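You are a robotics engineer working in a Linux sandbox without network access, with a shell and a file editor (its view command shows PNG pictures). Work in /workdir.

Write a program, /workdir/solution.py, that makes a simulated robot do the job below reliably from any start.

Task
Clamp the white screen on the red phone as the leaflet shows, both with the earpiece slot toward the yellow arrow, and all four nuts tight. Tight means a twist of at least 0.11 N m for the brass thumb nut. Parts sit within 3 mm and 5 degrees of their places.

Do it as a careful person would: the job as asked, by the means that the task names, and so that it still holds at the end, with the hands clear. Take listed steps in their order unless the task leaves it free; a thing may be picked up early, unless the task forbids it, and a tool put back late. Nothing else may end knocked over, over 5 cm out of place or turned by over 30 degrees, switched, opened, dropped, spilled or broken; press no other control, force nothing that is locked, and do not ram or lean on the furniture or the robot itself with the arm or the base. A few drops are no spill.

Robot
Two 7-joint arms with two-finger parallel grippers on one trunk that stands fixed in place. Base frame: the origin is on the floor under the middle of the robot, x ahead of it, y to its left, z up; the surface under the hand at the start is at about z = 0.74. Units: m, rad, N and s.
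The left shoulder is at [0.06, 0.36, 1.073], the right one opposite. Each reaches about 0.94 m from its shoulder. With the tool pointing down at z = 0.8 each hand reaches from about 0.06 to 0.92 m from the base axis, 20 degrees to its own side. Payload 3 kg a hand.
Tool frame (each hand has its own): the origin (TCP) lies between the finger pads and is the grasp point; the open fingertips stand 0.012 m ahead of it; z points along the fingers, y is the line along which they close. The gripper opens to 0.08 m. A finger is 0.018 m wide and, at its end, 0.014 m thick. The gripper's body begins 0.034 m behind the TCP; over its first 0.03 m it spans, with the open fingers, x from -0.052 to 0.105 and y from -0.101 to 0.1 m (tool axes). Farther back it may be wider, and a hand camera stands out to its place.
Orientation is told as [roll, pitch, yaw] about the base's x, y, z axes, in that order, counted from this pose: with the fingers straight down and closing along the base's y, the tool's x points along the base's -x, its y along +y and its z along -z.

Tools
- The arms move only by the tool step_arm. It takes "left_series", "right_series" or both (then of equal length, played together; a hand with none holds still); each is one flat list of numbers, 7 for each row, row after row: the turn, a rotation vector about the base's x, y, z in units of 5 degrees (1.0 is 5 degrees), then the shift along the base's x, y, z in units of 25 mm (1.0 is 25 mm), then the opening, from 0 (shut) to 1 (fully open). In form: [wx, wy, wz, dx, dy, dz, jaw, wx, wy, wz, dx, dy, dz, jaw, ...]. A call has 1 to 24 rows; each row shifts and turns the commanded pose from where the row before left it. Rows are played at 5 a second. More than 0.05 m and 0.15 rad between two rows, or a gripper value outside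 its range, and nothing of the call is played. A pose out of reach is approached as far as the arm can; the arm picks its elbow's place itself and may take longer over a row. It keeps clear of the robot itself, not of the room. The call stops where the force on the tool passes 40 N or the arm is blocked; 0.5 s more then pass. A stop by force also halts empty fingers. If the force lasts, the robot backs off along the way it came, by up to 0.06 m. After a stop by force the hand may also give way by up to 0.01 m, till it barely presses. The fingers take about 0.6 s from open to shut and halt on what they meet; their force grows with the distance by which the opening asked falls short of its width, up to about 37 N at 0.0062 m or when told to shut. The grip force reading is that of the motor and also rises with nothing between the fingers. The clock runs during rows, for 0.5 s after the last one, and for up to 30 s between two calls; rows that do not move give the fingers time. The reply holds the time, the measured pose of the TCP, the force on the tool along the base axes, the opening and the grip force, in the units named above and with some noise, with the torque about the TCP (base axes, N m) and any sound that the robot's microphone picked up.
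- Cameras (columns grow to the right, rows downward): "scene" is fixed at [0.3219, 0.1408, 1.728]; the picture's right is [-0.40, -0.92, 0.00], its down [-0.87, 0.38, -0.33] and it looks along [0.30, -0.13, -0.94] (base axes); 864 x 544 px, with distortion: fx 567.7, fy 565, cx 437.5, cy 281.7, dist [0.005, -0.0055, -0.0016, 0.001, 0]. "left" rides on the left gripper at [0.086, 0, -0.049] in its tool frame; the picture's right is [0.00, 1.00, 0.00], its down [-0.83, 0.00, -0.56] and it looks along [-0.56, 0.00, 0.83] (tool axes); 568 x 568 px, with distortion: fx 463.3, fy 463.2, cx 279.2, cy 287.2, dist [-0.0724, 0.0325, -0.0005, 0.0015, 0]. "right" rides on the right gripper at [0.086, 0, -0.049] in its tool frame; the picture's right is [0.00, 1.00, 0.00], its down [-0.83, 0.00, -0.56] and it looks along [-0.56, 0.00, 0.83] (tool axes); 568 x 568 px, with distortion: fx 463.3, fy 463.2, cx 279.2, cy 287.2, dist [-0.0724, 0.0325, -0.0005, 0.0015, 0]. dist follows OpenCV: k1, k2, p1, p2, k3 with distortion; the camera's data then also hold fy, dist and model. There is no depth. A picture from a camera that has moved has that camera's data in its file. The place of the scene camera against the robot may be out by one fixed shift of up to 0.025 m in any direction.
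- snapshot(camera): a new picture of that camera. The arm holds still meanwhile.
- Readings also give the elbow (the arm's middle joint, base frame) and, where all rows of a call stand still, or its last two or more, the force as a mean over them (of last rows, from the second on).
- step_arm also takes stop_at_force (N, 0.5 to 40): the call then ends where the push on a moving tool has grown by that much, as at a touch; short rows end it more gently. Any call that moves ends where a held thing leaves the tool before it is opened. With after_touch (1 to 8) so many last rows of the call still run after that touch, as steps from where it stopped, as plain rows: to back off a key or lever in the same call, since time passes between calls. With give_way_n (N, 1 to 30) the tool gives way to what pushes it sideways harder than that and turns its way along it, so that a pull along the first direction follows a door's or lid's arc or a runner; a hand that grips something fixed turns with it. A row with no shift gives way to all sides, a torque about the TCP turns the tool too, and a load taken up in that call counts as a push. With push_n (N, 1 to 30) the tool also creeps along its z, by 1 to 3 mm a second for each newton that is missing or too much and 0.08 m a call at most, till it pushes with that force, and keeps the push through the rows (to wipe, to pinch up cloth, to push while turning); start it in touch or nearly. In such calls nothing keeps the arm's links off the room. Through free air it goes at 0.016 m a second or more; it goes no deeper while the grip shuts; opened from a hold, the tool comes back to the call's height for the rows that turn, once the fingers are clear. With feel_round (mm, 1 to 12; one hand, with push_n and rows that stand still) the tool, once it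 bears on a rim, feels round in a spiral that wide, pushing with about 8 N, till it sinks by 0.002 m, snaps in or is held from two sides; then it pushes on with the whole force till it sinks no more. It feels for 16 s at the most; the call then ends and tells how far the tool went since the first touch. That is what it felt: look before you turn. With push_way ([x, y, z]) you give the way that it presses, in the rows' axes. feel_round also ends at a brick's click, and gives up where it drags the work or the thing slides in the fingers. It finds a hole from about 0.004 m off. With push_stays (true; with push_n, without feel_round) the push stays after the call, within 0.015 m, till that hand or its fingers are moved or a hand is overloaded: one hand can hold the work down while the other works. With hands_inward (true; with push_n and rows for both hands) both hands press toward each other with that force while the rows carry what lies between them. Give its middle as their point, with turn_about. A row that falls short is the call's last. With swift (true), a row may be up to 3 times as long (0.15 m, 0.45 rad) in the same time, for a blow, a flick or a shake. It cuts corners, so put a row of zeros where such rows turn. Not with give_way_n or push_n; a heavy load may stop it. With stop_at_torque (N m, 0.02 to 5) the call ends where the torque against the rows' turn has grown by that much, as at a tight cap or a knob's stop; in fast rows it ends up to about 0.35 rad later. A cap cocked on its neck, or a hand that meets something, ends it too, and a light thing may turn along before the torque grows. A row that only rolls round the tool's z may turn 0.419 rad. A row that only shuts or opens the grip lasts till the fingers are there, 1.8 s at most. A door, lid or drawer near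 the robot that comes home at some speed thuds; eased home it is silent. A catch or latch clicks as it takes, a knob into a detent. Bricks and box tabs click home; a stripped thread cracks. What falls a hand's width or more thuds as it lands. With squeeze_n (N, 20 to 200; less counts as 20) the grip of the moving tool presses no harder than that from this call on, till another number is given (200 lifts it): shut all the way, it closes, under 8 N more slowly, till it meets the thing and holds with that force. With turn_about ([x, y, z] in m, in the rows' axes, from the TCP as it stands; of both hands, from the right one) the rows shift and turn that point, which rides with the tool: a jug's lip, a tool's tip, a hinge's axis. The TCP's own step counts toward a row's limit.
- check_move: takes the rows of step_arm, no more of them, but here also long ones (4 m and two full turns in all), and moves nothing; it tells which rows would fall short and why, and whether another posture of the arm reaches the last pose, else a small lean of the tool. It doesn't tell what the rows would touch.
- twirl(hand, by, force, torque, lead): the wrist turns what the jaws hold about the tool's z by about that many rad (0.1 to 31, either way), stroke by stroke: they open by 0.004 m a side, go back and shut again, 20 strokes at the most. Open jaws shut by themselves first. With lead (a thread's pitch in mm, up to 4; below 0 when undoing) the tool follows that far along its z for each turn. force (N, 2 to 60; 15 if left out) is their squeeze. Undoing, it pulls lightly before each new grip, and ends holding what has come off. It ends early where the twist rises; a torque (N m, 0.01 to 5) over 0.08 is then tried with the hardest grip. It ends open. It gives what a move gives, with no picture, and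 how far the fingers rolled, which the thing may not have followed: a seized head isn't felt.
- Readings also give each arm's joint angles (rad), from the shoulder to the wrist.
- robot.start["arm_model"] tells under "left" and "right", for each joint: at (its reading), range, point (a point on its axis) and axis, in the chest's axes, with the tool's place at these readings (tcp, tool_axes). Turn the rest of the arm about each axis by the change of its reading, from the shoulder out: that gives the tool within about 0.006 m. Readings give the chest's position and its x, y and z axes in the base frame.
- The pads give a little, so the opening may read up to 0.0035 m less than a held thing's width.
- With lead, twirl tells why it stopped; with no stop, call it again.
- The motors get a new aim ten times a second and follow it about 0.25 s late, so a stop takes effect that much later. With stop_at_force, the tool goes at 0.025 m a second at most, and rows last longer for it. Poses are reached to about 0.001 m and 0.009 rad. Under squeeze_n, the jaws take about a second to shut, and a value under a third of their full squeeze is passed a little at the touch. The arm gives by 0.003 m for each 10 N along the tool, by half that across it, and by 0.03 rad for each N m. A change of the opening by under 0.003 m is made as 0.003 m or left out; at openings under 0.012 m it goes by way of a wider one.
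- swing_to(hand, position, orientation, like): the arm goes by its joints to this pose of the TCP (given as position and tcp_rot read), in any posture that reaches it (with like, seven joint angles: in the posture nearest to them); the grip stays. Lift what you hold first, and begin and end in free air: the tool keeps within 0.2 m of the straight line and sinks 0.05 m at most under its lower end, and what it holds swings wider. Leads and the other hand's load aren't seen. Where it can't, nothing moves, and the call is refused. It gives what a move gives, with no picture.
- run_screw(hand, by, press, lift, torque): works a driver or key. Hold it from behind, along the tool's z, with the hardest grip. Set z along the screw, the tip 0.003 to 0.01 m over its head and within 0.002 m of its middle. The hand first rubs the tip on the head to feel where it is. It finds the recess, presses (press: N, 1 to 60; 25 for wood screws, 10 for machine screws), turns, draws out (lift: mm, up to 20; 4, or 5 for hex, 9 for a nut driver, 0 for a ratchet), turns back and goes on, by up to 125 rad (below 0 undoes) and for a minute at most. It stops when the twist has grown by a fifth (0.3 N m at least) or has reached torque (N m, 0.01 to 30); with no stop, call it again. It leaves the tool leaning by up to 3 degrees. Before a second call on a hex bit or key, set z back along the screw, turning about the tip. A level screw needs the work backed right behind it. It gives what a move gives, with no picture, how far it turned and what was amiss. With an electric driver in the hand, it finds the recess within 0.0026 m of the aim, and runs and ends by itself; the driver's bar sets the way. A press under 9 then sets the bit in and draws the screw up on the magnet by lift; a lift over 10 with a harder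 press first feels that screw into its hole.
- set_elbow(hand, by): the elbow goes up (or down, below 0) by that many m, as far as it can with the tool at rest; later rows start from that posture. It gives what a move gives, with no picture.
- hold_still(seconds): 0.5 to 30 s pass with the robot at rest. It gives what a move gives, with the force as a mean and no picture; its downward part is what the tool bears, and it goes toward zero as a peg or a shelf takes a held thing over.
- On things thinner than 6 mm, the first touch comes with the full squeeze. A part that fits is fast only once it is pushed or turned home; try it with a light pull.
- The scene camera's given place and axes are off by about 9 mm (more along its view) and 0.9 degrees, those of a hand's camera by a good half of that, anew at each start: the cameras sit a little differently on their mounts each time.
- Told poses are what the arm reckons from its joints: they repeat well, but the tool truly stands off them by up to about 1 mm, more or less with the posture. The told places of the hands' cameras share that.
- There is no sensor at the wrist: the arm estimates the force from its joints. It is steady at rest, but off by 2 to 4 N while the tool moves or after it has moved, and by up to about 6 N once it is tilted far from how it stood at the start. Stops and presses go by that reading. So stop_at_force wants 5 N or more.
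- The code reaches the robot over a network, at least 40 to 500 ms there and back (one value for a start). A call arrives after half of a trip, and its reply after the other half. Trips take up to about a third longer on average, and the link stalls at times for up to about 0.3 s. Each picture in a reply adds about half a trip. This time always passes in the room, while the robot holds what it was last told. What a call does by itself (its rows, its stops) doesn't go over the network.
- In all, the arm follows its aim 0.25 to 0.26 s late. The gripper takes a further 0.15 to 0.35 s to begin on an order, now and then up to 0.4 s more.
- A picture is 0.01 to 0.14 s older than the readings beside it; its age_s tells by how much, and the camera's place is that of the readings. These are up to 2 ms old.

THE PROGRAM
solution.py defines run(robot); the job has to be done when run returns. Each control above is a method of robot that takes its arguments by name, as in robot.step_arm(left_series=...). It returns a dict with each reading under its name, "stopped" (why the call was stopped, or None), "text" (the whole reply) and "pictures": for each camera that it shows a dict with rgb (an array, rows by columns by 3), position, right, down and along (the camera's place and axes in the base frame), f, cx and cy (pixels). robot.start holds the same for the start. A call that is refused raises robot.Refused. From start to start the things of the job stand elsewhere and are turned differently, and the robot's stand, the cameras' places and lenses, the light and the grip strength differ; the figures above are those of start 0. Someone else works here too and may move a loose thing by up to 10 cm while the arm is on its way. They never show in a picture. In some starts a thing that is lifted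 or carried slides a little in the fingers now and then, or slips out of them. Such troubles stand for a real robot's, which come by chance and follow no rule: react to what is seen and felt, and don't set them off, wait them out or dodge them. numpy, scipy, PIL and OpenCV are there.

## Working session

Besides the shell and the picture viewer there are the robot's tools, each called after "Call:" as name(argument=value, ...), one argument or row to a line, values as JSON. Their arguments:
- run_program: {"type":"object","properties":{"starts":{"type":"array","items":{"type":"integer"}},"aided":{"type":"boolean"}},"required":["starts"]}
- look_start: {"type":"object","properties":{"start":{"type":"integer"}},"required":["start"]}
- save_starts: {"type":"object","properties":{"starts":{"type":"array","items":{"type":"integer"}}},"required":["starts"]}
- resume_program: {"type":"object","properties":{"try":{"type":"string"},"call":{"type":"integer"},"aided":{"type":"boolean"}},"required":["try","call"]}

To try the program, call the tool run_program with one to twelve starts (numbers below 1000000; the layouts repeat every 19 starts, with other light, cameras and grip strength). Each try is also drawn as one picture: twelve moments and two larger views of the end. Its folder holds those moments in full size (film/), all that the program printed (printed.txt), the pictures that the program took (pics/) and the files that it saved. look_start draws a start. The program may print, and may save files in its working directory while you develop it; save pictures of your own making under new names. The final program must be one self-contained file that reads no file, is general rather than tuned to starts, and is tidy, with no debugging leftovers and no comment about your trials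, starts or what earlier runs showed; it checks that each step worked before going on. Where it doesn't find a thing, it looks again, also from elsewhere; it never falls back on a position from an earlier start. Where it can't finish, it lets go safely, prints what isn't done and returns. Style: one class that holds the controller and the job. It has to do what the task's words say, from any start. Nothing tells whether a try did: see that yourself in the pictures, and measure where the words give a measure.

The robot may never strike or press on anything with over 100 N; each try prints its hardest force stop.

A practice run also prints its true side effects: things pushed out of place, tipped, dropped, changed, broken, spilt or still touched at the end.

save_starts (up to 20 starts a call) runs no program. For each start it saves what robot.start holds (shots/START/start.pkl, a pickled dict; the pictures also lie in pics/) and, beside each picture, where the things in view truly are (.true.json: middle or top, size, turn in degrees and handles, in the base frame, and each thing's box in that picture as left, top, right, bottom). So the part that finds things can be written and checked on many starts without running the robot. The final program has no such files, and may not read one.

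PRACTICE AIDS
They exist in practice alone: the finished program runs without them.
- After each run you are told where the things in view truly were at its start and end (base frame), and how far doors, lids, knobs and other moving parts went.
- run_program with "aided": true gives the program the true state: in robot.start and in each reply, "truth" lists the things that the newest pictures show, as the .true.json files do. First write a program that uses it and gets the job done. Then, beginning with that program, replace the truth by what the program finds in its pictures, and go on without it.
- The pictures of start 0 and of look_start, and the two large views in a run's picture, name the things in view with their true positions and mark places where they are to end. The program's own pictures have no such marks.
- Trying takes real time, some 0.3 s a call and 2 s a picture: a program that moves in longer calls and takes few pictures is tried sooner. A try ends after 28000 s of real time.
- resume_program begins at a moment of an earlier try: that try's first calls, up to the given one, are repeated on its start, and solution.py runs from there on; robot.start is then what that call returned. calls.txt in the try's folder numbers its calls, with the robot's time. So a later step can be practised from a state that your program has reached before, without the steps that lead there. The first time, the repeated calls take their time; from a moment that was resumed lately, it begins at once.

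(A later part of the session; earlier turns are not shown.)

```bash
cd /workdir; cat dev/src/a_head* dev/src/a2_shapes* dev/src/b_motion*
```

```text
"""Clamp the white screen on the red phone, as the leaflet shows.

The layers go into the clamp in the leaflet's order, the two bars go over the
studs, and the four thumb nuts are run down and then tightened crosswise.
Every place comes from the cameras. Poses are 4 x 4 matrices in the base frame;
a box is a pose with its half sizes. The clamp's own frame has x along its
length, y away from the robot and z up from the top of the work board.
"""
from functools import partial
from itertools import product
from types import SimpleNamespace

import cv2
import numpy as np
from scipy.spatial.transform import Rotation

# The robot. SIDE is the sign of each arm's y.
SIDE = {"left": 1, "right": -1}
SHOULDER = np.array([0.06, 0.36, 1.073])
ARM_LENGTH, WRIST_BACK, WRIST_ASIDE = 0.7194, 0.207, 0.088
WRIST_MIDDLE, WRIST_RANGE = 0.785, 2.5
TIP, FULL_GAP = 0.012, 0.08
UP = np.array([0.0, 0.0, 1.0])
DOWN = np.diag([-1.0, 1.0, -1.0, 1.0])
# Gripper body, its plug, the camera and the flange: x, y and z limits in the tool frame.
HAND = [(-0.030, 0.030, -0.103, 0.103, -0.100, -0.032),
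        (-0.054, 0.000, -0.022, 0.022, -0.100, -0.033),
        (0.000, 0.106, -0.022, 0.022, -0.120, -0.033),
        (-0.052, 0.052, -0.052, 0.052, -0.250, -0.100)]

# The parts: x along the length (toward the earpiece), z up.
LAYERS = ("green pad", "phone", "screen", "orange pad", "plate")
SIZE = {"green pad": (0.124, 0.058, 0.005), "phone": (0.124, 0.058, 0.008),
        "screen": (0.121, 0.055, 0.003), "orange pad": (0.124, 0.058, 0.005),
        "plate": (0.124, 0.058, 0.008), "bar": (0.104, 0.016, 0.009),
        "nut": (0.0236, 0.0236, 0.015), "clamp": (0.180, 0.112, 0.014),
        "rest": (0.085, 0.050, 0.008)}
GENTLE = ("green pad", "phone", "screen", "orange pad")
COUNT = {**dict.fromkeys(LAYERS, 1), "bar": 2, "nut": 4}
COLLAR_RADIUS, COLLAR_HEIGHT = 0.007, 0.004
# Rectangles printed on a part's top: from x, to x, half width.
MARKINGS = {"phone": [(-0.0369, 0.0195, 0.0206), (0.0246, 0.0467, 0.0207), (0.0493, 0.0546, 0.008),
                      (-0.0571, 0.0571, 0.0245)],
            "screen": [(-0.0453, 0.0445, 0.0243)]}
# How a thing looks against the grey bench: nested rectangles, each given by its inset and
# its colour as (brightness, red over green, green over blue), in logarithms.
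LOOKS = {"clamp": [(0, 0, (0.0, -0.3, -0.4))],
         "green pad": [(0, 0, (0.0, -0.6, 0.45))],
         "orange pad": [(0, 0, (0.0, 0.6, 0.85))],
         "phone": [(0, 0, (0.0, 0.6, 0.2)), (0.003, 0.003, (0.45, 0.1, 0.25)),
                   (0.018, 0.008, (-0.1, -0.1, 0.1))],
         "screen": [(0, 0, (0.45, 0, 0)), (0.0155, 0.0035, (-0.8, 0, 0))],
         "plate": [(0, 0, (0.35, 0, 0))],
         "bar": [(0, 0, (-0.55, 0, 0))],
         "nut": [(0, 0, (0.0, 0.2, 0.9))]}
# What tells a thing's front end: its place along x, and the colour that it has more of.
FRONT_MARK = {"clamp": (0.079, (0, 1, 1)), "phone": (0.052, (-1, 0, 0)), "screen": (0.0525, (-1, 0, 0))}
TO_TINTS = np.array([[1 / 3, 1, 0], [1 / 3, -1, 1], [1 / 3, 0, -1]], "f4")

# The fixture, in the clamp's frame.
TABLE_HEIGHT, BOARD_THICKNESS = 0.74, 0.006
BOARD = (-0.34, 0.34, -0.17, 0.35, -0.1, 0.0)
TABLE = (-2.0, 2.0, -2.0, 2.0, -0.1, -BOARD_THICKNESS)
NEXT_STATION = (0.44, 0.9, -0.15, 0.5, -0.1, 0.09)
STUDS = [(-0.036, -0.042), (0.036, 0.042), (0.036, -0.042), (-0.036, 0.042)]
SHOULDER_TOP, STUD_TOP, GUIDE_TOP = 0.042, 0.062, 0.038
STACK_TOP = SIZE["clamp"][2] + sum(SIZE[kind][2] for kind in LAYERS)
LEAFLET_FOOT, LEAFLET_HALF_WIDTH, LEAFLET_SLANT, LEAFLET_LEAN = 0.1525, 0.21, 0.282, 0.35

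# The thread: a nut set on its stud sinks to THREAD_START, then runs down by LEAD mm a turn.
THREAD_START, LEAD = 0.057, 1.0
SNUG, PROOF, TIGHT = 0.06, 0.15, 0.2

# The share of an outline that pictures must bear out.
SURE, LIKELY = 0.48, 0.33


def pose(position=(0, 0, 0), turn=(0, 0, 0)):
    """Poses from positions and rotation vectors (one or many)."""
    position, turn = np.broadcast_arrays(np.array(position, float), np.array(turn, float))
    out = np.zeros(position.shape[:-1] + (4, 4))
    out[..., :3, :3] = Rotation.from_rotvec(turn.copy()).as_matrix()
    out[..., :3, 3] = position
    out[..., 3, 3] = 1
    return out


def heading(yaw, pitch=0.0, roll=0.0):
    """Tool orientations, counted from fingers down and closing along y."""
    angles = np.stack(np.broadcast_arrays(roll, pitch, yaw), -1)
    return pose(turn=Rotation.from_euler("xyz", angles).as_rotvec()) @ DOWN


def shifted(poses, by):
    out = poses.copy()
    out[..., :3, 3] += by
    return out


def carried(frame, points):
    """Points of a frame, in the frame's parent."""
    return np.asarray(points) @ frame[:3, :3].T + frame[:3, 3]


def turn_of(poses):
    return Rotation.from_matrix(poses[..., :3, :3]).as_rotvec()


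def length(vectors):
    return np.linalg.norm(vectors, axis=-1)


def unit(vectors):
    return vectors / np.maximum(length(vectors), 1e-9)[..., None]


def dot(a, b):
    return np.sum(a * b, -1)


def angle_between(a, b):
    return np.arccos(np.clip(dot(unit(a), unit(b)), -1, 1))


def swing(a, b):
    """The shortest rotation vector that takes direction a to direction b."""
    return unit(np.cross(a, b)) * angle_between(a, b)[..., None]


def wrapped(angle):
    return (angle + np.pi) % (2 * np.pi) - np.pi


def block(limits, frame=np.eye(4)):
    """A box from its x, y and z limits in a frame."""
    low, high = np.reshape(limits, (3, 2)).T
    return frame @ pose((low + high) / 2), (high - low) / 2


def separation(pose_a, half_a, pose_b, half_b):
    """Gaps between pairs of boxes along their best separating axis; below 0 they overlap."""
    r = pose_a[:, :3, :3].transpose(0, 2, 1) @ pose_b[:, :3, :3]
    t = np.einsum("nji,nj->ni", pose_a[:, :3, :3], pose_b[:, :3, 3] - pose_a[:, :3, 3])
    q = np.abs(r)
    faces_a = np.abs(t) - half_a - np.einsum("nij,nj->ni", q, half_b)
    faces_b = np.abs(np.einsum("ni,nij->nj", t, r)) - half_b - np.einsum("ni,nij->nj", half_a, q)
    i, j = [1, 2, 0], [2, 0, 1]
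    edges = (np.abs(t[:, j, None] * r[:, i] - t[:, i, None] * r[:, j])
             - half_a[:, i, None] * q[:, j] - half_a[:, j, None] * q[:, i]
             - half_b[:, None, i] * q[:, :, j] - half_b[:, None, j] * q[:, :, i])
    edges = np.where(q < 0.999, edges / np.sqrt(np.maximum(1 - r * r, 1e-3)), -1.0)
    return np.max([faces_a.max(1), faces_b.max(1), edges.max((1, 2))], 0)


def room(poses, half, boxes, enough=0.03):
    """The least gap between a box at each of the poses and the other boxes."""
    others, halves = np.array([b[0] for b in boxes]), np.array([b[1] for b in boxes])
    half = np.broadcast_to(half, (len(poses), 3))
    extent = np.einsum("nij,nj->ni", np.abs(poses[:, :3, :3]), half)
    extents = np.einsum("nij,nj->ni", np.abs(others[:, :3, :3]), halves)
    apart = np.abs(poses[:, None, :3, 3] - others[:, :3, 3]) - extent[:, None] - extents
    a, b = np.nonzero(apart.max(2) < enough)
    out = np.full(len(poses), enough)
    np.minimum.at(out, a, separation(poses[a], half[a], others[b], halves[b]))
    return out


def blocked(origin, points, boxes):
    """Whether a box lies on each line from the origin to the points."""
    ways = points - origin
    directions = unit(ways)
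    hit = np.zeros(len(points), bool)
    for frame, half in boxes:
        middle = frame[:3, 3] - origin
        near = np.flatnonzero(middle @ middle - (directions @ middle) ** 2 < half @ half)
        start, way = -middle @ frame[:3, :3], ways[near] @ frame[:3, :3] + 1e-12
        one, two = (-half - start) / way, (half - start) / way
        enter, leave = np.minimum(one, two).max(1), np.maximum(one, two).min(1)
        hit[near] |= (enter < leave) & (enter < 1) & (leave > 0)
    return hit


def outline(kind):
    """Points on a thing's edges, each with its tangent and the normals of its two faces."""
    rows = []
    half = np.array(SIZE[kind]) / 2

    def line(a, b, one=UP, two=UP, spacing=0.005):
        a, b = np.array(a, float), np.array(b, float)
        count = max(int(length(b - a) / spacing), 2)
        rows.extend((a + (b - a) * (i + 0.5) / count, unit(b - a), one, two) for i in range(count))

    def polygon(corners, z):
        for a, b in zip(corners, corners[1:] + corners[:1]):
            line((*a, z), (*b, z), spacing=0.004)

    def ring(centre, radius, face, count, wall=True):
        for angle in np.arange(count) * 2 * np.pi / count:
            out = np.array([np.cos(angle), np.sin(angle), 0])
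            rows.append((centre + radius * out, np.cross(UP, out), face * UP, out if wall else face * UP))

    def wall(centre, radius, heights):
        for angle, z in product(np.arange(24) * np.pi / 12, heights):
            one, out, two = (np.array([np.cos(a), np.sin(a), 0]) for a in angle + np.array([-1, 0, 1]) * np.pi / 24)
            rows.append((centre + radius * out + z * UP, UP, one, two))

    if kind == "nut":
        waist = COLLAR_HEIGHT - half[2]
        ring(half[2] * UP, half[0], 1, 24)
        ring(waist * UP, half[0], -1, 24)
        wall(0 * UP, half[0], np.linspace(waist + 0.002, half[2] - 0.002, 3))
        ring(-half[2] * UP, COLLAR_RADIUS, -1, 16)
        wall(0 * UP, COLLAR_RADIUS, (waist - 0.002,))
        for face in (1, -1):
            ring(face * half[2] * UP, 0.0032, face, 12, wall=False)
        return np.array(rows)

    middle = half[2] * UP if kind == "clamp" else 0 * UP
    rounded = 0.001 if kind == "bar" else 0.008
    axes = np.eye(3)
    for run, one, two in ((0, 1, 2), (1, 0, 2), (2, 0, 1))[:3 if kind == "bar" else 2]:
        for a, b in product((-1, 1), repeat=2):
            centre = middle + a * half[one] * axes[one] + b * half[two] * axes[two]
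            way = (half[run] - rounded) * axes[run]
            line(centre - way, centre + way, a * axes[one], b * axes[two], 0.007 if run == 0 else 0.002)
    if kind == "bar":
        for x, face in product((-0.042, 0.042), (1, -1)):
            ring(np.array([x, 0, face * half[2]]), 0.004, face, 16, wall=False)
    if kind == "clamp":
        for x, y in STUDS:
            ring(np.array([x, y, SHOULDER_TOP]), 0.0065, 1, 16, wall=False)
    for x0, x1, y in MARKINGS.get(kind, ()):
        polygon([(x0, -y), (x1, -y), (x1, y), (x0, y)], half[2])
    return np.array(rows)


class ScreenClampJob:
    """The controller and the job."""

    def __init__(self, robot):
        self.robot = robot
        self.state = robot.start
        self.hand = None
        self.aim = {hand: self.tool(hand) for hand in SIDE}
        self.gap = dict.fromkeys(SIDE, FULL_GAP)
        self.mount = {hand: np.linalg.inv(self.tool(hand))
                      @ self.told_place(robot.start["pictures"][hand]) for hand in SIDE}
        self.lens = {camera: np.eye(4) for camera in (*SIDE, "scene")}
        self.outlines = {kind: outline(kind) for kind in LOOKS}
        self.clamp = None
        self.clamp_for = {}
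        self.arrow = np.zeros(3)
        self.leaflet = pose((0, LEAFLET_FOOT, 0))
        self.parts = []
        self.rests = []
        self.held = None

    # ---------------------------------------------------------------- the room

    def floor(self):
        return [block(BOARD, self.clamp), block(TABLE, self.clamp)]

    @staticmethod
    def floor_height(points):
        """The height of the bare bench under points of the clamp's frame."""
        x, y = points[..., 0], points[..., 1]
        return np.where((x > BOARD[0]) & (x < BOARD[1]) & (y > BOARD[2]) & (y < BOARD[3]), 0, -BOARD_THICKNESS)

    def leaflet_boxes(self):
        foot = self.clamp @ self.leaflet
        wide = LEAFLET_HALF_WIDTH + 0.004
        span = 2 * LEAFLET_SLANT * np.sin(LEAFLET_LEAN)
        return [block((-wide, wide, -0.002, 0.05, 0, LEAFLET_SLANT + 0.005),
                      foot @ pose(turn=(-LEAFLET_LEAN, 0, 0))),
                block((-wide, wide, -0.05, 0.002, 0, LEAFLET_SLANT + 0.005),
                      foot @ pose((0, span, 0), (LEAFLET_LEAN, 0, 0)))]

    def clamp_boxes(self):
        limits = [(-0.09, 0.09, -0.056, 0.056, 0, SIZE["clamp"][2])]
        for x, y in STUDS:
            limits.append((x - 0.0065, x + 0.0065, y - 0.0065, y + 0.0065, 0, SHOULDER_TOP))
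            limits.append((x - 0.003, x + 0.003, y - 0.003, y + 0.003, 0, STUD_TOP))
            for xs, ys in (((0.0626, 0.0676), (0.0203, 0.0296)), ((0.0533, 0.0626), (0.0296, 0.0346))):
                limits.append((*np.sort(np.sign(x) * np.array(xs)),
                               *np.sort(np.sign(y) * np.array(ys)), 0, GUIDE_TOP))
        return [block(limit, self.clamp) for limit in limits]

    def part_box(self, part, margin=0.0):
        """A part's box; the poses of parts are kept in the clamp's frame."""
        return self.clamp @ part.pose, np.array(SIZE[part.kind]) / 2 + margin

    def part_boxes(self, but=None, margin=0.0):
        return [self.part_box(part, margin) for part in self.parts
                if part is not but and part is not self.held and part.pose is not None]

    def screens(self, but=None):
        """What hides things from a camera, or must not be taken for them."""
        return self.leaflet_boxes() + self.clamp_boxes() + self.part_boxes(but, 0.004)

    def obstacles(self, but=None):
        rests = [(self.clamp @ rest, np.array(SIZE["rest"]) / 2) for rest in self.rests]
        return (self.floor() + self.leaflet_boxes() + self.clamp_boxes() + rests
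                + self.part_boxes(but) + [block(NEXT_STATION, self.clamp)])

    # ----------------------------------------------------------------- the arms

    def tool(self, hand=None):
        """The measured pose of a hand's tool."""
        hand = hand or self.hand
        roll, pitch, yaw = self.state[hand + "_tcp_rot"]
        return shifted(heading(yaw, pitch, roll), self.state[hand + "_position"])

    def reading(self, name):
        return np.array(self.state[f"{self.hand}_{name}"])

    @staticmethod
    def posture(hand, tools):
        """For tool poses: the wrist's place, the reach to spare, the yaw, the lean and the last joint."""
        shoulder = SHOULDER * (1, SIDE[hand], 1)
        axis = tools[..., :3, 2]
        flange = tools[..., :3, 3] - WRIST_BACK * axis - shoulder
        wrist = flange - WRIST_ASIDE * unit(flange - axis * dot(flange, axis)[..., None])
        lean = swing(-UP, axis)
        upright = pose(turn=-lean) @ tools @ DOWN
        middle = np.arctan2(flange[..., 1], flange[..., 0]) - SIDE[hand] * WRIST_MIDDLE
        twist = wrapped(np.arctan2(upright[..., 1, 0], upright[..., 0, 0]) - middle)
        return SimpleNamespace(wrist=wrist + shoulder, spare=ARM_LENGTH - length(wrist),
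                               yaw=middle + twist, lean=lean, twist=twist)

    def reaches(self, hand, tools, spare=0.002):
        arm = self.posture(hand, tools)
        return (arm.spare > spare) & (np.abs(arm.twist) < WRIST_RANGE)

    @staticmethod
    def fingers(tools, gap):
        """The boxes of the two finger tips and then of the two finger roots."""
        return [(tools @ pose(np.multiply.outer(side * (gap + thick) / 2, (0, 1, 0)) + (0, 0, (back + front) / 2)),
                 np.array([wide, thick, front - back]) / 2)
                for wide, thick, back, front in ((0.018, 0.014, -0.008, TIP), (0.022, 0.026, -0.034, -0.008))
                for side in (-1, 1)]

    def hand_room(self, hand, tools, gap, boxes):
        """The least gap to the boxes at each tool pose: that of the finger tips and that of the rest."""
        solids = self.fingers(tools, gap) + [(tools @ frame, half) for frame, half in map(block, HAND)]
        solids.append((pose(self.posture(hand, tools).wrist), np.full(3, 0.06)))
        gaps = [room(frames, half, boxes) for frames, half in solids]
        return np.min(gaps[:2], 0), np.min(gaps[2:], 0)

    def between(self, hand, start, end, step):
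        """Tool poses from start to end, turning the way that the wrist can."""
        one, two = self.posture(hand, start), self.posture(hand, end)
        turn = abs(two.yaw - one.yaw) + length(two.lean - one.lean)
        count = int(max(length(end[:3, 3] - start[:3, 3]) / step, turn / 0.13)) + 1
        share = np.arange(1, count + 1)[:, None] / count
        place = start[:3, 3] + share * (end[:3, 3] - start[:3, 3])
        return (pose(place, one.lean + share * (two.lean - one.lean))
                @ heading(one.yaw + share[:, 0] * (two.yaw - one.yaw)))

    def along(self, hand, corners, step):
        return np.concatenate([self.between(hand, a, b, step) for a, b in zip(corners, corners[1:])])

    def play(self, tools, **options):
        """Send the working hand through the poses; returns why it stopped, or None."""
        hand = self.hand
        for first in range(0, len(tools), 24):
            after = tools[first:first + 24]
            before = np.concatenate([self.aim[hand][None], after[:-1]])
            rows = np.column_stack([turn_of(after @ np.linalg.inv(before)) / np.radians(5),
                                    (after[:, :3, 3] - before[:, :3, 3]) / 0.025,
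                                    np.full(len(after), self.gap[hand] / FULL_GAP)])
            self.state = self.robot.step_arm(**{hand + "_series": rows.ravel().tolist()}, **options)
            self.aim[hand] = after[-1]
            if self.state["stopped"] or self.miss(after[-1]) > 0.0025:
                self.aim[hand] = self.tool()
            if self.state["stopped"]:
                return self.state["stopped"]
        return None

    def miss(self, goal):
        """How far the tool is from a pose, with its turn counted at 5 cm."""
        tool = self.tool()
        return max(length(tool[:3, 3] - goal[:3, 3]), 0.05 * length(turn_of(tool @ np.linalg.inv(goal))))

    def move(self, *corners, step=0.035, **options):
        return self.play(self.along(self.hand, [self.aim[self.hand], *corners], step), **options)

    def free_move(self, *corners, step=0.035):
        """A move that must meet nothing."""
        for _ in range(3):
            stopped = self.move(*corners, step=step)
            if stopped:
                raise RuntimeError(f"the {self.hand} arm stopped: {stopped}")
            if self.miss(corners[-1]) < 0.0025:
                return
            corners = corners[-1:]
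        raise RuntimeError(f"the {self.hand} arm fell short")

    def settle(self, goal):
        """Work the last fraction of a millimetre off."""
        for _ in range(4):
            if self.miss(goal) < 0.0004:
                return
            tool, aim = self.tool(), self.aim[self.hand]
            aim = pose(aim[:3, 3] + 0.6 * (goal[:3, 3] - tool[:3, 3]),
                       0.6 * turn_of(goal @ np.linalg.inv(tool))) @ pose(turn=turn_of(aim))
            self.play(np.array([aim, aim]))
            self.aim[self.hand] = goal

    def set_gap(self, gap, **options):
        self.gap[self.hand] = min(gap, FULL_GAP)
        return self.play(np.array([self.aim[self.hand]] * 2), **options)

    def travel(self, goal):
        """Go up, across and down to the goal, by the lowest way that is clear."""
        hand, start, boxes = self.hand, self.aim[self.hand], self.obstacles()
        best = None
        for height, back in product((0.09, 0.11, 0.14, 0.2), (0.0, 0.06, 0.14)):
            ends = [shifted(end, UP * max(self.clamp[2, 3] + height - end[2, 3], 0)) for end in (start, goal)]
            pulled = [shifted(end, -back * self.clamp[:3, 1]) for end in ends] if back else []
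            corners = [ends[0], *pulled, ends[1]]
            tools = self.along(hand, corners, 0.02)
            clear = np.min(self.hand_room(hand, tools, self.gap[hand], boxes))
            if self.held:
                clear = min(clear, room(tools @ self.held.hold, np.array(SIZE[self.held.kind]) / 2, boxes).min())
            if self.posture(hand, tools).spare.min() < -0.003:
                clear -= 0.02
            if best is None or clear > best[0]:
                best = clear, corners
            if clear > 0.008:
                break
        self.free_move(*best[1], goal)

    def park(self, hand):
        """Take a hand out of the way of the other one and of the scene camera."""
        self.hand = hand
        home = shifted(heading(0.0), (0.42, 0.6 * SIDE[hand], 1.02))
        if self.clamp is None:
            self.free_move(home)
        else:
            self.travel(shifted(heading(0.0), (0.5, 0.3 * SIDE[hand], 0.95)))
            self.free_move(home)
        self.hand = None

    def use(self, hand):
        if self.hand != hand:
            if self.hand:
                self.park(self.hand)
            self.hand = hand
            self.clamp = self.clamp_for.get(hand, self.clamp)
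```

```bash
cd /workdir; cat dev/src/h_job*
```

```text
    # ------------------------------------------------------------------ handling

    def lower(self, goal, beyond=0.0015, step=0.002):
        """Go down to a pose until something is met; returns how far above the pose the tool ended."""
        self.move(shifted(goal, -beyond * UP), step=step, stop_at_force=6)
        return self.tool()[2, 3] - goal[2, 3]

    def rise(self, by=0.0):
        """Straight up, to the height at which the fingers pass over the clamp or by that much."""
        self.aim[self.hand] = tool = self.tool()
        self.free_move(shifted(tool, UP * max(by, 0 if by else self.clamp[2, 3] + 0.09 - tool[2, 3])))

    def gripping(self):
        return self.held is not None and self.reading("finger_gap") > 0.004

    def pick(self, part, take):
        """Check from above that the part is still there, then take it."""
        self.use(take.hand)
        kind, planned = part.kind, self.clamp @ part.pose
        self.gap[self.hand] = take.gap
        self.travel(shifted(take.tool, 0.075 * UP))
        leeway = np.abs(np.array([(0.005, 0.005, 0.05), (0.003, 0.003, 0.0003)]) @ planned[:3, :3]).ravel() + 1e-4
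        place, support = self.fit(kind, planned, [self.picture()], leeway, (0.003, 0.002, 0.001, 0.001), self.screens(part))
        part.measured = False
        if support < LIKELY:
            raise RuntimeError(f"the {kind} is no longer where it was")
        turn = 0 if kind == "nut" else turn_of(place @ np.linalg.inv(planned))[2]
        change = pose((*place[:2, 3], 0), turn * UP) @ pose((*-planned[:2, 3], 0))
        part.pose = np.linalg.inv(self.clamp) @ change @ planned
        tool = change @ take.tool
        self.free_move(shifted(tool, 0.022 * UP))
        grazes = self.hand_room(self.hand, tool[None], take.gap, self.floor())[0][0] < 0.0015
        height = self.lower(tool, 0.003 * grazes, 0.003)
        if height > 0.003:
            raise RuntimeError(f"the fingers met something beside the {kind}")
        if self.state["stopped"]:
            tool[2, 3] += height + 0.0004
        self.settle(tool)
        hold = np.linalg.inv(self.tool()) @ tool @ take.hold
        self.set_gap(0, squeeze_n=20 if kind in GENTLE else 200)
        gap = self.reading("finger_gap")
        if not take.width - 0.0045 < gap < (take.gap - 0.005 if take.askew > 0.3 else take.width + 0.002):
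            raise RuntimeError(f"the fingers did not close on the {kind}")
        hold[1, 3] = take.hold[1, 3]
        self.held, part.hold, part.seat = part, hold, None
        self.rise(0.012)

    def check_hold(self):
        """See how the held part lies in the fingers, in case it has slid."""
        part, view = self.held, self.picture()
        if not self.gripping():
            raise RuntimeError(f"the {part.kind} slipped out")
        leeway = np.abs(np.array([(0.004, 0.08, 0.004), (0.004, 0.0007, 0.002)]) @ part.hold[:3, :3]).ravel()
        fits = []
        for pitch, slide in product((0, -0.12, 0.12, -0.3, 0.3), (0, -0.004, 0.004, -0.009, 0.009)):
            guess = view.tool @ pose((slide, 0, 0), (0, pitch, 0)) @ part.hold
            fits.append(self.fit(part.kind, guess, [view], leeway, (0.003, 0.002, 0.001, 0.0006), []))
            if fits[0][1] > SURE + 0.1:
                break
        place, support = max(fits, key=lambda fit: fit[1])
        if support > LIKELY:
            change = np.linalg.inv(view.tool) @ place
            pitch = turn_of(change @ np.linalg.inv(part.hold))[1]
            part.hold = (pose((change[0, 3], part.hold[1, 3], change[2, 3]), (0, pitch, 0))
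                         @ pose(turn=turn_of(part.hold)))

    def tool_for(self, goal):
        return self.clamp @ goal.pose @ np.linalg.inv(self.held.hold)

    def let_go(self, place):
        """Open the fingers a little and rise; the part is then at the place."""
        part = self.held
        self.aim[self.hand] = self.tool()
        self.set_gap(self.reading("finger_gap") + 0.011)
        self.held, part.pose, part.measured = None, place, False
        self.move(shifted(self.aim[self.hand], 0.012 * UP), step=0.004)
        self.rise()

    def put_down(self, goal):
        """Lay the held part on the bench."""
        self.travel(shifted(self.tool_for(goal), 0.04 * UP))
        self.check_hold()
        tool = self.tool_for(goal)
        if np.isinf(self.strain(self.hand, tool[None], self.reading("finger_gap"), self.obstacles(), -0.002)[0]):
            tool = shifted(self.aim[self.hand], -0.04 * UP)
        self.free_move(shifted(tool, 0.02 * UP))
        self.lower(tool, 0.0005, 0.003)
        self.let_go(np.linalg.inv(self.clamp) @ self.tool() @ self.held.hold)

    def slide(self, part, plan):
        """Press lightly on a part and draw it along the bench."""
        self.use(plan.hand)
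        self.gap[self.hand] = 0.004
        self.travel(shifted(plan.tool, 0.015 * UP))
        self.lower(plan.tool, 0.003)
        part.measured = False
        start = self.aim[self.hand]
        self.move(shifted(start, plan.way), step=0.008, push_n=6)
        part.pose = np.linalg.inv(self.clamp) @ shifted(self.clamp @ part.pose, (self.tool() - start)[:3, 3] * (1, 1, 0))
        self.rise()

    def lay_in(self, goal):
        """Put the held layer between the guides, or the held bar over its studs.

        Where it catches, the end that was pushed up shows which way to go; sideways it is tried in turn.
        """
        part = self.held
        underside = goal.pose[2, 3] - SIZE[part.kind][2] / 2
        entry = max((STUD_TOP if part.kind == "bar" else GUIDE_TOP) - underside, 0) + 0.004
        self.travel(shifted(self.tool_for(goal), (STUD_TOP + 0.012 - underside) * UP))
        self.check_hold()
        along = 0.0
        for aside in (0, 0.0007, -0.0007, 0, 0.0014, -0.0014, 0.0007, -0.0007):
            tool = self.tool_for(goal)
            tool = shifted(tool, tool[:3, :3] @ (along, aside, 0) * (1, 1, 0))
            if np.isinf(self.strain(self.hand, tool[None], self.reading("finger_gap") + 0.008,
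                                    self.obstacles(), -0.003)[0]):
                raise RuntimeError(f"the {part.kind} has slid too far in the fingers")
            self.free_move(shifted(tool, entry * UP))
            self.settle(shifted(tool, entry * UP))
            if self.lower(tool) < 0.0025 and self.gripping():
                self.let_go(goal.pose)
                part.seat = goal.seat
                return
            before = part.hold
            self.free_move(shifted(tool, (entry + 0.006) * UP))
            self.check_hold()
            tipped = turn_of(part.hold @ np.linalg.inv(before))[1]
            along = np.clip(along - 0.0007 * np.sign(tipped) * (abs(tipped) > 0.012), -0.0015, 0.0015)
        raise RuntimeError(f"the {part.kind} does not go into its seat")

    def twirl(self, by, torque):
        """Turn the nut between the fingers; returns how far they rolled and whether the twist rose."""
        self.state = self.robot.twirl(hand=self.hand, by=by, force=15, torque=torque, lead=LEAD)
        self.aim[self.hand], self.gap[self.hand] = self.tool(), float(self.reading("finger_gap"))
        return float(self.state.get("fingers rolled", 0)), "twist" in (self.state["stopped"] or "")

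    def screw_on(self, goal):
        """Set the held nut on its stud and run it down until it bears."""
        nut = self.held
        entry = THREAD_START - (goal.pose[2, 3] - SIZE["nut"][2] / 2)
        self.travel(shifted(self.tool_for(goal), (entry + 0.018) * UP))
        self.check_hold()
        if abs(nut.hold[0, 3]) > 0.0025 or nut.hold[2, 2] > -0.996:
            raise RuntimeError("the nut has slid in the fingers")
        nut.hold = pose(nut.hold[:3, 3], swing(nut.hold[:3, 2], -UP)) @ pose(turn=turn_of(nut.hold))
        tool = shifted(self.tool_for(goal), entry * UP)
        self.free_move(shifted(tool, 0.009 * UP))
        self.settle(shifted(tool, 0.009 * UP))
        if self.lower(tool, 0.001) > 0.0023:
            self.play(np.array([self.aim[self.hand]] * 3), push_n=6, feel_round=3)
            if self.tool()[2, 3] - tool[2, 3] > 0.0023:
                raise RuntimeError("the nut does not find its stud")
        self.aim[self.hand] = self.tool()
        self.held, nut.pose, nut.seat = None, goal.pose, goal.seat
        self.run_down(nut)

    def run_down(self, nut):
        """Twirl the nut between the fingers until it bears, keeping the hand over its stud."""
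        for by in (3, 22, 22, 12):
            if self.twirl(by, SNUG)[1]:
                break
            off = ((self.clamp @ nut.pose)[:3, 3] - self.tool()[:3, 3]) * (1, 1, 0)
            if length(off) > 0.001:
                self.settle(shifted(self.tool(), off))
        self.rise()

    def reach_round(self, nut):
        """Put the open fingers round a nut that is on its stud."""
        hold = pose((0, 0, 0.009)) @ DOWN
        goals = self.in_base(self.goals("nut", nut.seat))
        plans = [self.transfer([SimpleNamespace(hand=hand, tool=self.aim[hand], hold=hold, width=SIZE["nut"][0],
                                                cost=0.3 * (hand != self.hand))], goals, self.obstacles(nut))
                 for hand in SIDE]
        if not any(plans):
            raise LookupError("neither hand gets at a nut on its stud")
        plan = min(filter(None, plans), key=lambda plan: plan.cost)
        self.use(plan.take.hand)
        place = plan.goal.local.pose
        tool = self.clamp @ shifted(place, UP * (nut.pose[2, 3] - place[2, 3])) @ np.linalg.inv(hold)
        self.gap[self.hand] = SIZE["nut"][0] + 0.012
        self.travel(shifted(tool, 0.025 * UP))
        if self.lower(tool, 0, 0.004) > 0.003:
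            raise RuntimeError("the fingers met something beside a nut")
        self.settle(tool)

    def seated(self, part):
        """Whether the cameras show a part in its seat; if not, its pose is measured anew."""
        seat = self.clamp @ part.pose
        boxes = self.leaflet_boxes() + self.clamp_boxes()
        place, support = self.fit(part.kind, seat, [self.picture()], (0.005, 0.005, 0.02, 0.001, 0.001, 0.001),
                                  (0.002, 0.001, 0.001), boxes)
        if support < SURE:
            if not self.look(part):
                return False
            place = self.clamp @ part.pose
        error = np.linalg.inv(seat) @ place
        turn = angle_between(error[:3, 2], UP) if part.kind == "nut" else length(turn_of(error))
        if length(error[:3, 3]) > 0.0028 or turn > 0.08:
            part.pose, part.measured = np.linalg.inv(self.clamp) @ place, True
            return False
        part.pose = np.linalg.inv(self.clamp) @ seat
        return True

    def run_further(self, nut):
        """Run down a nut that is on its stud but still too high; False if it isn't there."""
        seat = self.seat_of("nut", nut.seat)
        for _ in range(3):
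            if not nut.measured or length(nut.pose[:2, 3] - seat[:2, 3]) > 0.004:
                return False
            self.reach_round(nut)
            self.run_down(nut)
            nut.pose = seat
            if self.seated(nut):
                return True
        raise LookupError("a nut does not run down its stud")

    def recover(self):
        """After a mishap: get the hand up and empty, and note where the part is likely to be."""
        if self.hand is None:
            return
        part = self.held
        if self.gripping():
            self.rise()
            boxes = self.obstacles()
            take = SimpleNamespace(hand=self.hand, tool=self.tool(), hold=part.hold, cost=0,
                                   width=self.reading("finger_gap"))
            tilted = angle_between((self.tool() @ part.hold)[:3, 2], UP)
            for spot in self.free_spots(part, boxes)[:100]:
                plan = self.transfer([take], self.in_base(self.releases(part.kind, spot, max(tilted, 0.8))), boxes)
                if plan:
                    return self.put_down(plan.goal.local)
            raise LookupError(f"there is no room to put the {part.kind} down")
        if part:
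            part.pose, self.held = np.linalg.inv(self.clamp) @ self.tool() @ part.hold, None
            part.pose[2, 3] = SIZE[part.kind][2] / 2
            part.measured = False
        self.aim[self.hand] = self.tool()
        self.set_gap(max(self.gap[self.hand], self.reading("finger_gap") + 0.011))
        self.rise()

    # ------------------------------------------------------------------- the job

    def loose(self, kind=None):
        return [part for part in self.parts if part.seat is None and kind in (None, part.kind)]

    def measure(self, part):
        if not part.measured and (part.pose is None or not self.look(part)):
            self.search(part)

    def plan(self, part, seat):
        boxes = self.obstacles(part)
        return self.direct(part, self.clamp @ part.pose, seat, boxes) or self.detour(part, seat, boxes)

    def carry_out(self, part, plan):
        self.pick(part, plan.take)
        goal = plan.goal.local
        if goal.seat is None:
            self.put_down(goal)
        elif part.kind == "nut":
            self.screw_on(goal)
        else:
            self.lay_in(goal)

    def choose(self, kind, seat):
        """The loose part of a kind that is easiest to bring to a seat, and the hand to look at it with."""
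        options = []
        for part in self.loose(kind):
            if part.pose is None:
                self.search(part)
            place, boxes = self.clamp @ part.pose, self.obstacles(part)
            plan = self.direct(part, place, seat, boxes)
            takes = [take for hand in SIDE for take in self.takes(hand, part, place, boxes)[:1]]
            take = plan.take if plan else min(takes, key=lambda take: take.cost, default=None)
            cost = plan.cost - 0.5 * part.measured if plan else 20 + take.cost if take else 100
            options.append((cost, part, take.hand if take else self.hand))
        return min(options, key=lambda option: option[0])[1:]

    def make_room(self, part):
        """Where a part can't be taken as it lies: slide it clear, or put a loose neighbour aside."""
        plan = self.slide_way(part, self.obstacles(part))
        if plan:
            return self.slide(part, plan)
        others = [other for other in self.loose() if other is not part and other.pose is not None]
        for other in sorted(others, key=lambda other: length(other.pose[:2, 3] - part.pose[:2, 3]))[:2]:
            if length(other.pose[:2, 3] - part.pose[:2, 3]) < 0.14:
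                self.measure(other)
                plan = self.detour(other, 0, self.obstacles(other) + [self.part_box(part, 0.03)])
                if plan:
                    return self.carry_out(other, plan)
        raise LookupError(f"the hands can't get at the {part.kind}")

    def install(self, kind, seat):
        """Bring a part of a kind to a seat, by way of a better place if need be, and check it."""
        for _ in range(10):
            try:
                part, hand = self.choose(kind, seat)
                if hand:
                    self.use(hand)
                self.measure(part)
                plan = self.plan(part, seat)
                if plan is None:
                    self.make_room(part)
                    continue
                self.carry_out(part, plan)
                if part.seat is None:
                    continue
                if self.seated(part) or kind == "nut" and self.run_further(part):
                    return
                part.seat = None
                print(f"the {kind} is not in its seat")
            except RuntimeError as mishap:
                print(mishap)
                self.recover()
        raise LookupError(f"the {kind} could not be fitted")

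    def free_the_nuts(self):
        """Move any nut that the hands would no longer get at once the clamp is full."""
        for nut in self.loose("nut"):
            for _ in range(3):
                later = self.obstacles(nut) + self.assembly()
                takes = [take for hand in SIDE for take in self.takes(hand, nut, self.clamp @ nut.pose, later)]
                if takes and min(take.cost for take in takes) < 2.0:
                    break
                try:
                    self.measure(nut)
                    plan = self.detour(nut, 0, self.obstacles(nut))
                    if plan is None:
                        break
                    self.carry_out(nut, plan)
                except RuntimeError as mishap:
                    print(mishap)
                    self.recover()

    def holds(self, nut, by, torque):
        """Twist a seated nut up to a torque; True if it took that almost without turning."""
        try:
            self.reach_round(nut)
            turned, reached = self.twirl(by, torque)
            self.rise()
            return reached and turned < 0.6
        except RuntimeError as mishap:
            print(mishap)
            self.recover()
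            return False

    def tighten(self):
        """Tighten the nuts crosswise, then try each of them; any that gives is tightened again."""
        slack = nuts = sorted((part for part in self.parts if part.kind == "nut"), key=lambda nut: nut.seat)
        for _ in range(4):
            for nut in slack:
                self.holds(nut, 8, TIGHT)
            slack = [nut for nut in nuts if not self.holds(nut, 2, PROOF)]
            if not slack:
                return
        raise LookupError(f"{len(slack)} of the nuts do not come tight")

    def run(self):
        steps = [("finding the clamp and the parts", self.survey), ("freeing the nuts", self.free_the_nuts)]
        steps += [(f"fitting the {kind}" + f" no. {seat + 1}" * (count > 1), partial(self.install, kind, seat))
                  for kind, count in COUNT.items() for seat in range(count)]
        steps.append(("tightening the nuts", self.tighten))
        try:
            while steps:
                steps[0][1]()
                print("done:", steps.pop(0)[0])
        except (LookupError, RuntimeError, self.robot.Refused) as trouble:
            print(f"stopped, since {trouble}; not done: " + ", ".join(name for name, _ in steps))
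        self.finish()

    def finish(self):
        """Leave the hands empty and clear."""
        try:
            if self.held:
                self.recover()
            if self.hand:
                self.park(self.hand)
        except (LookupError, RuntimeError, self.robot.Refused) as trouble:
            print(f"not done: clearing the hands, since {trouble}")


def run(robot):
    ScreenClampJob(robot).run()
```

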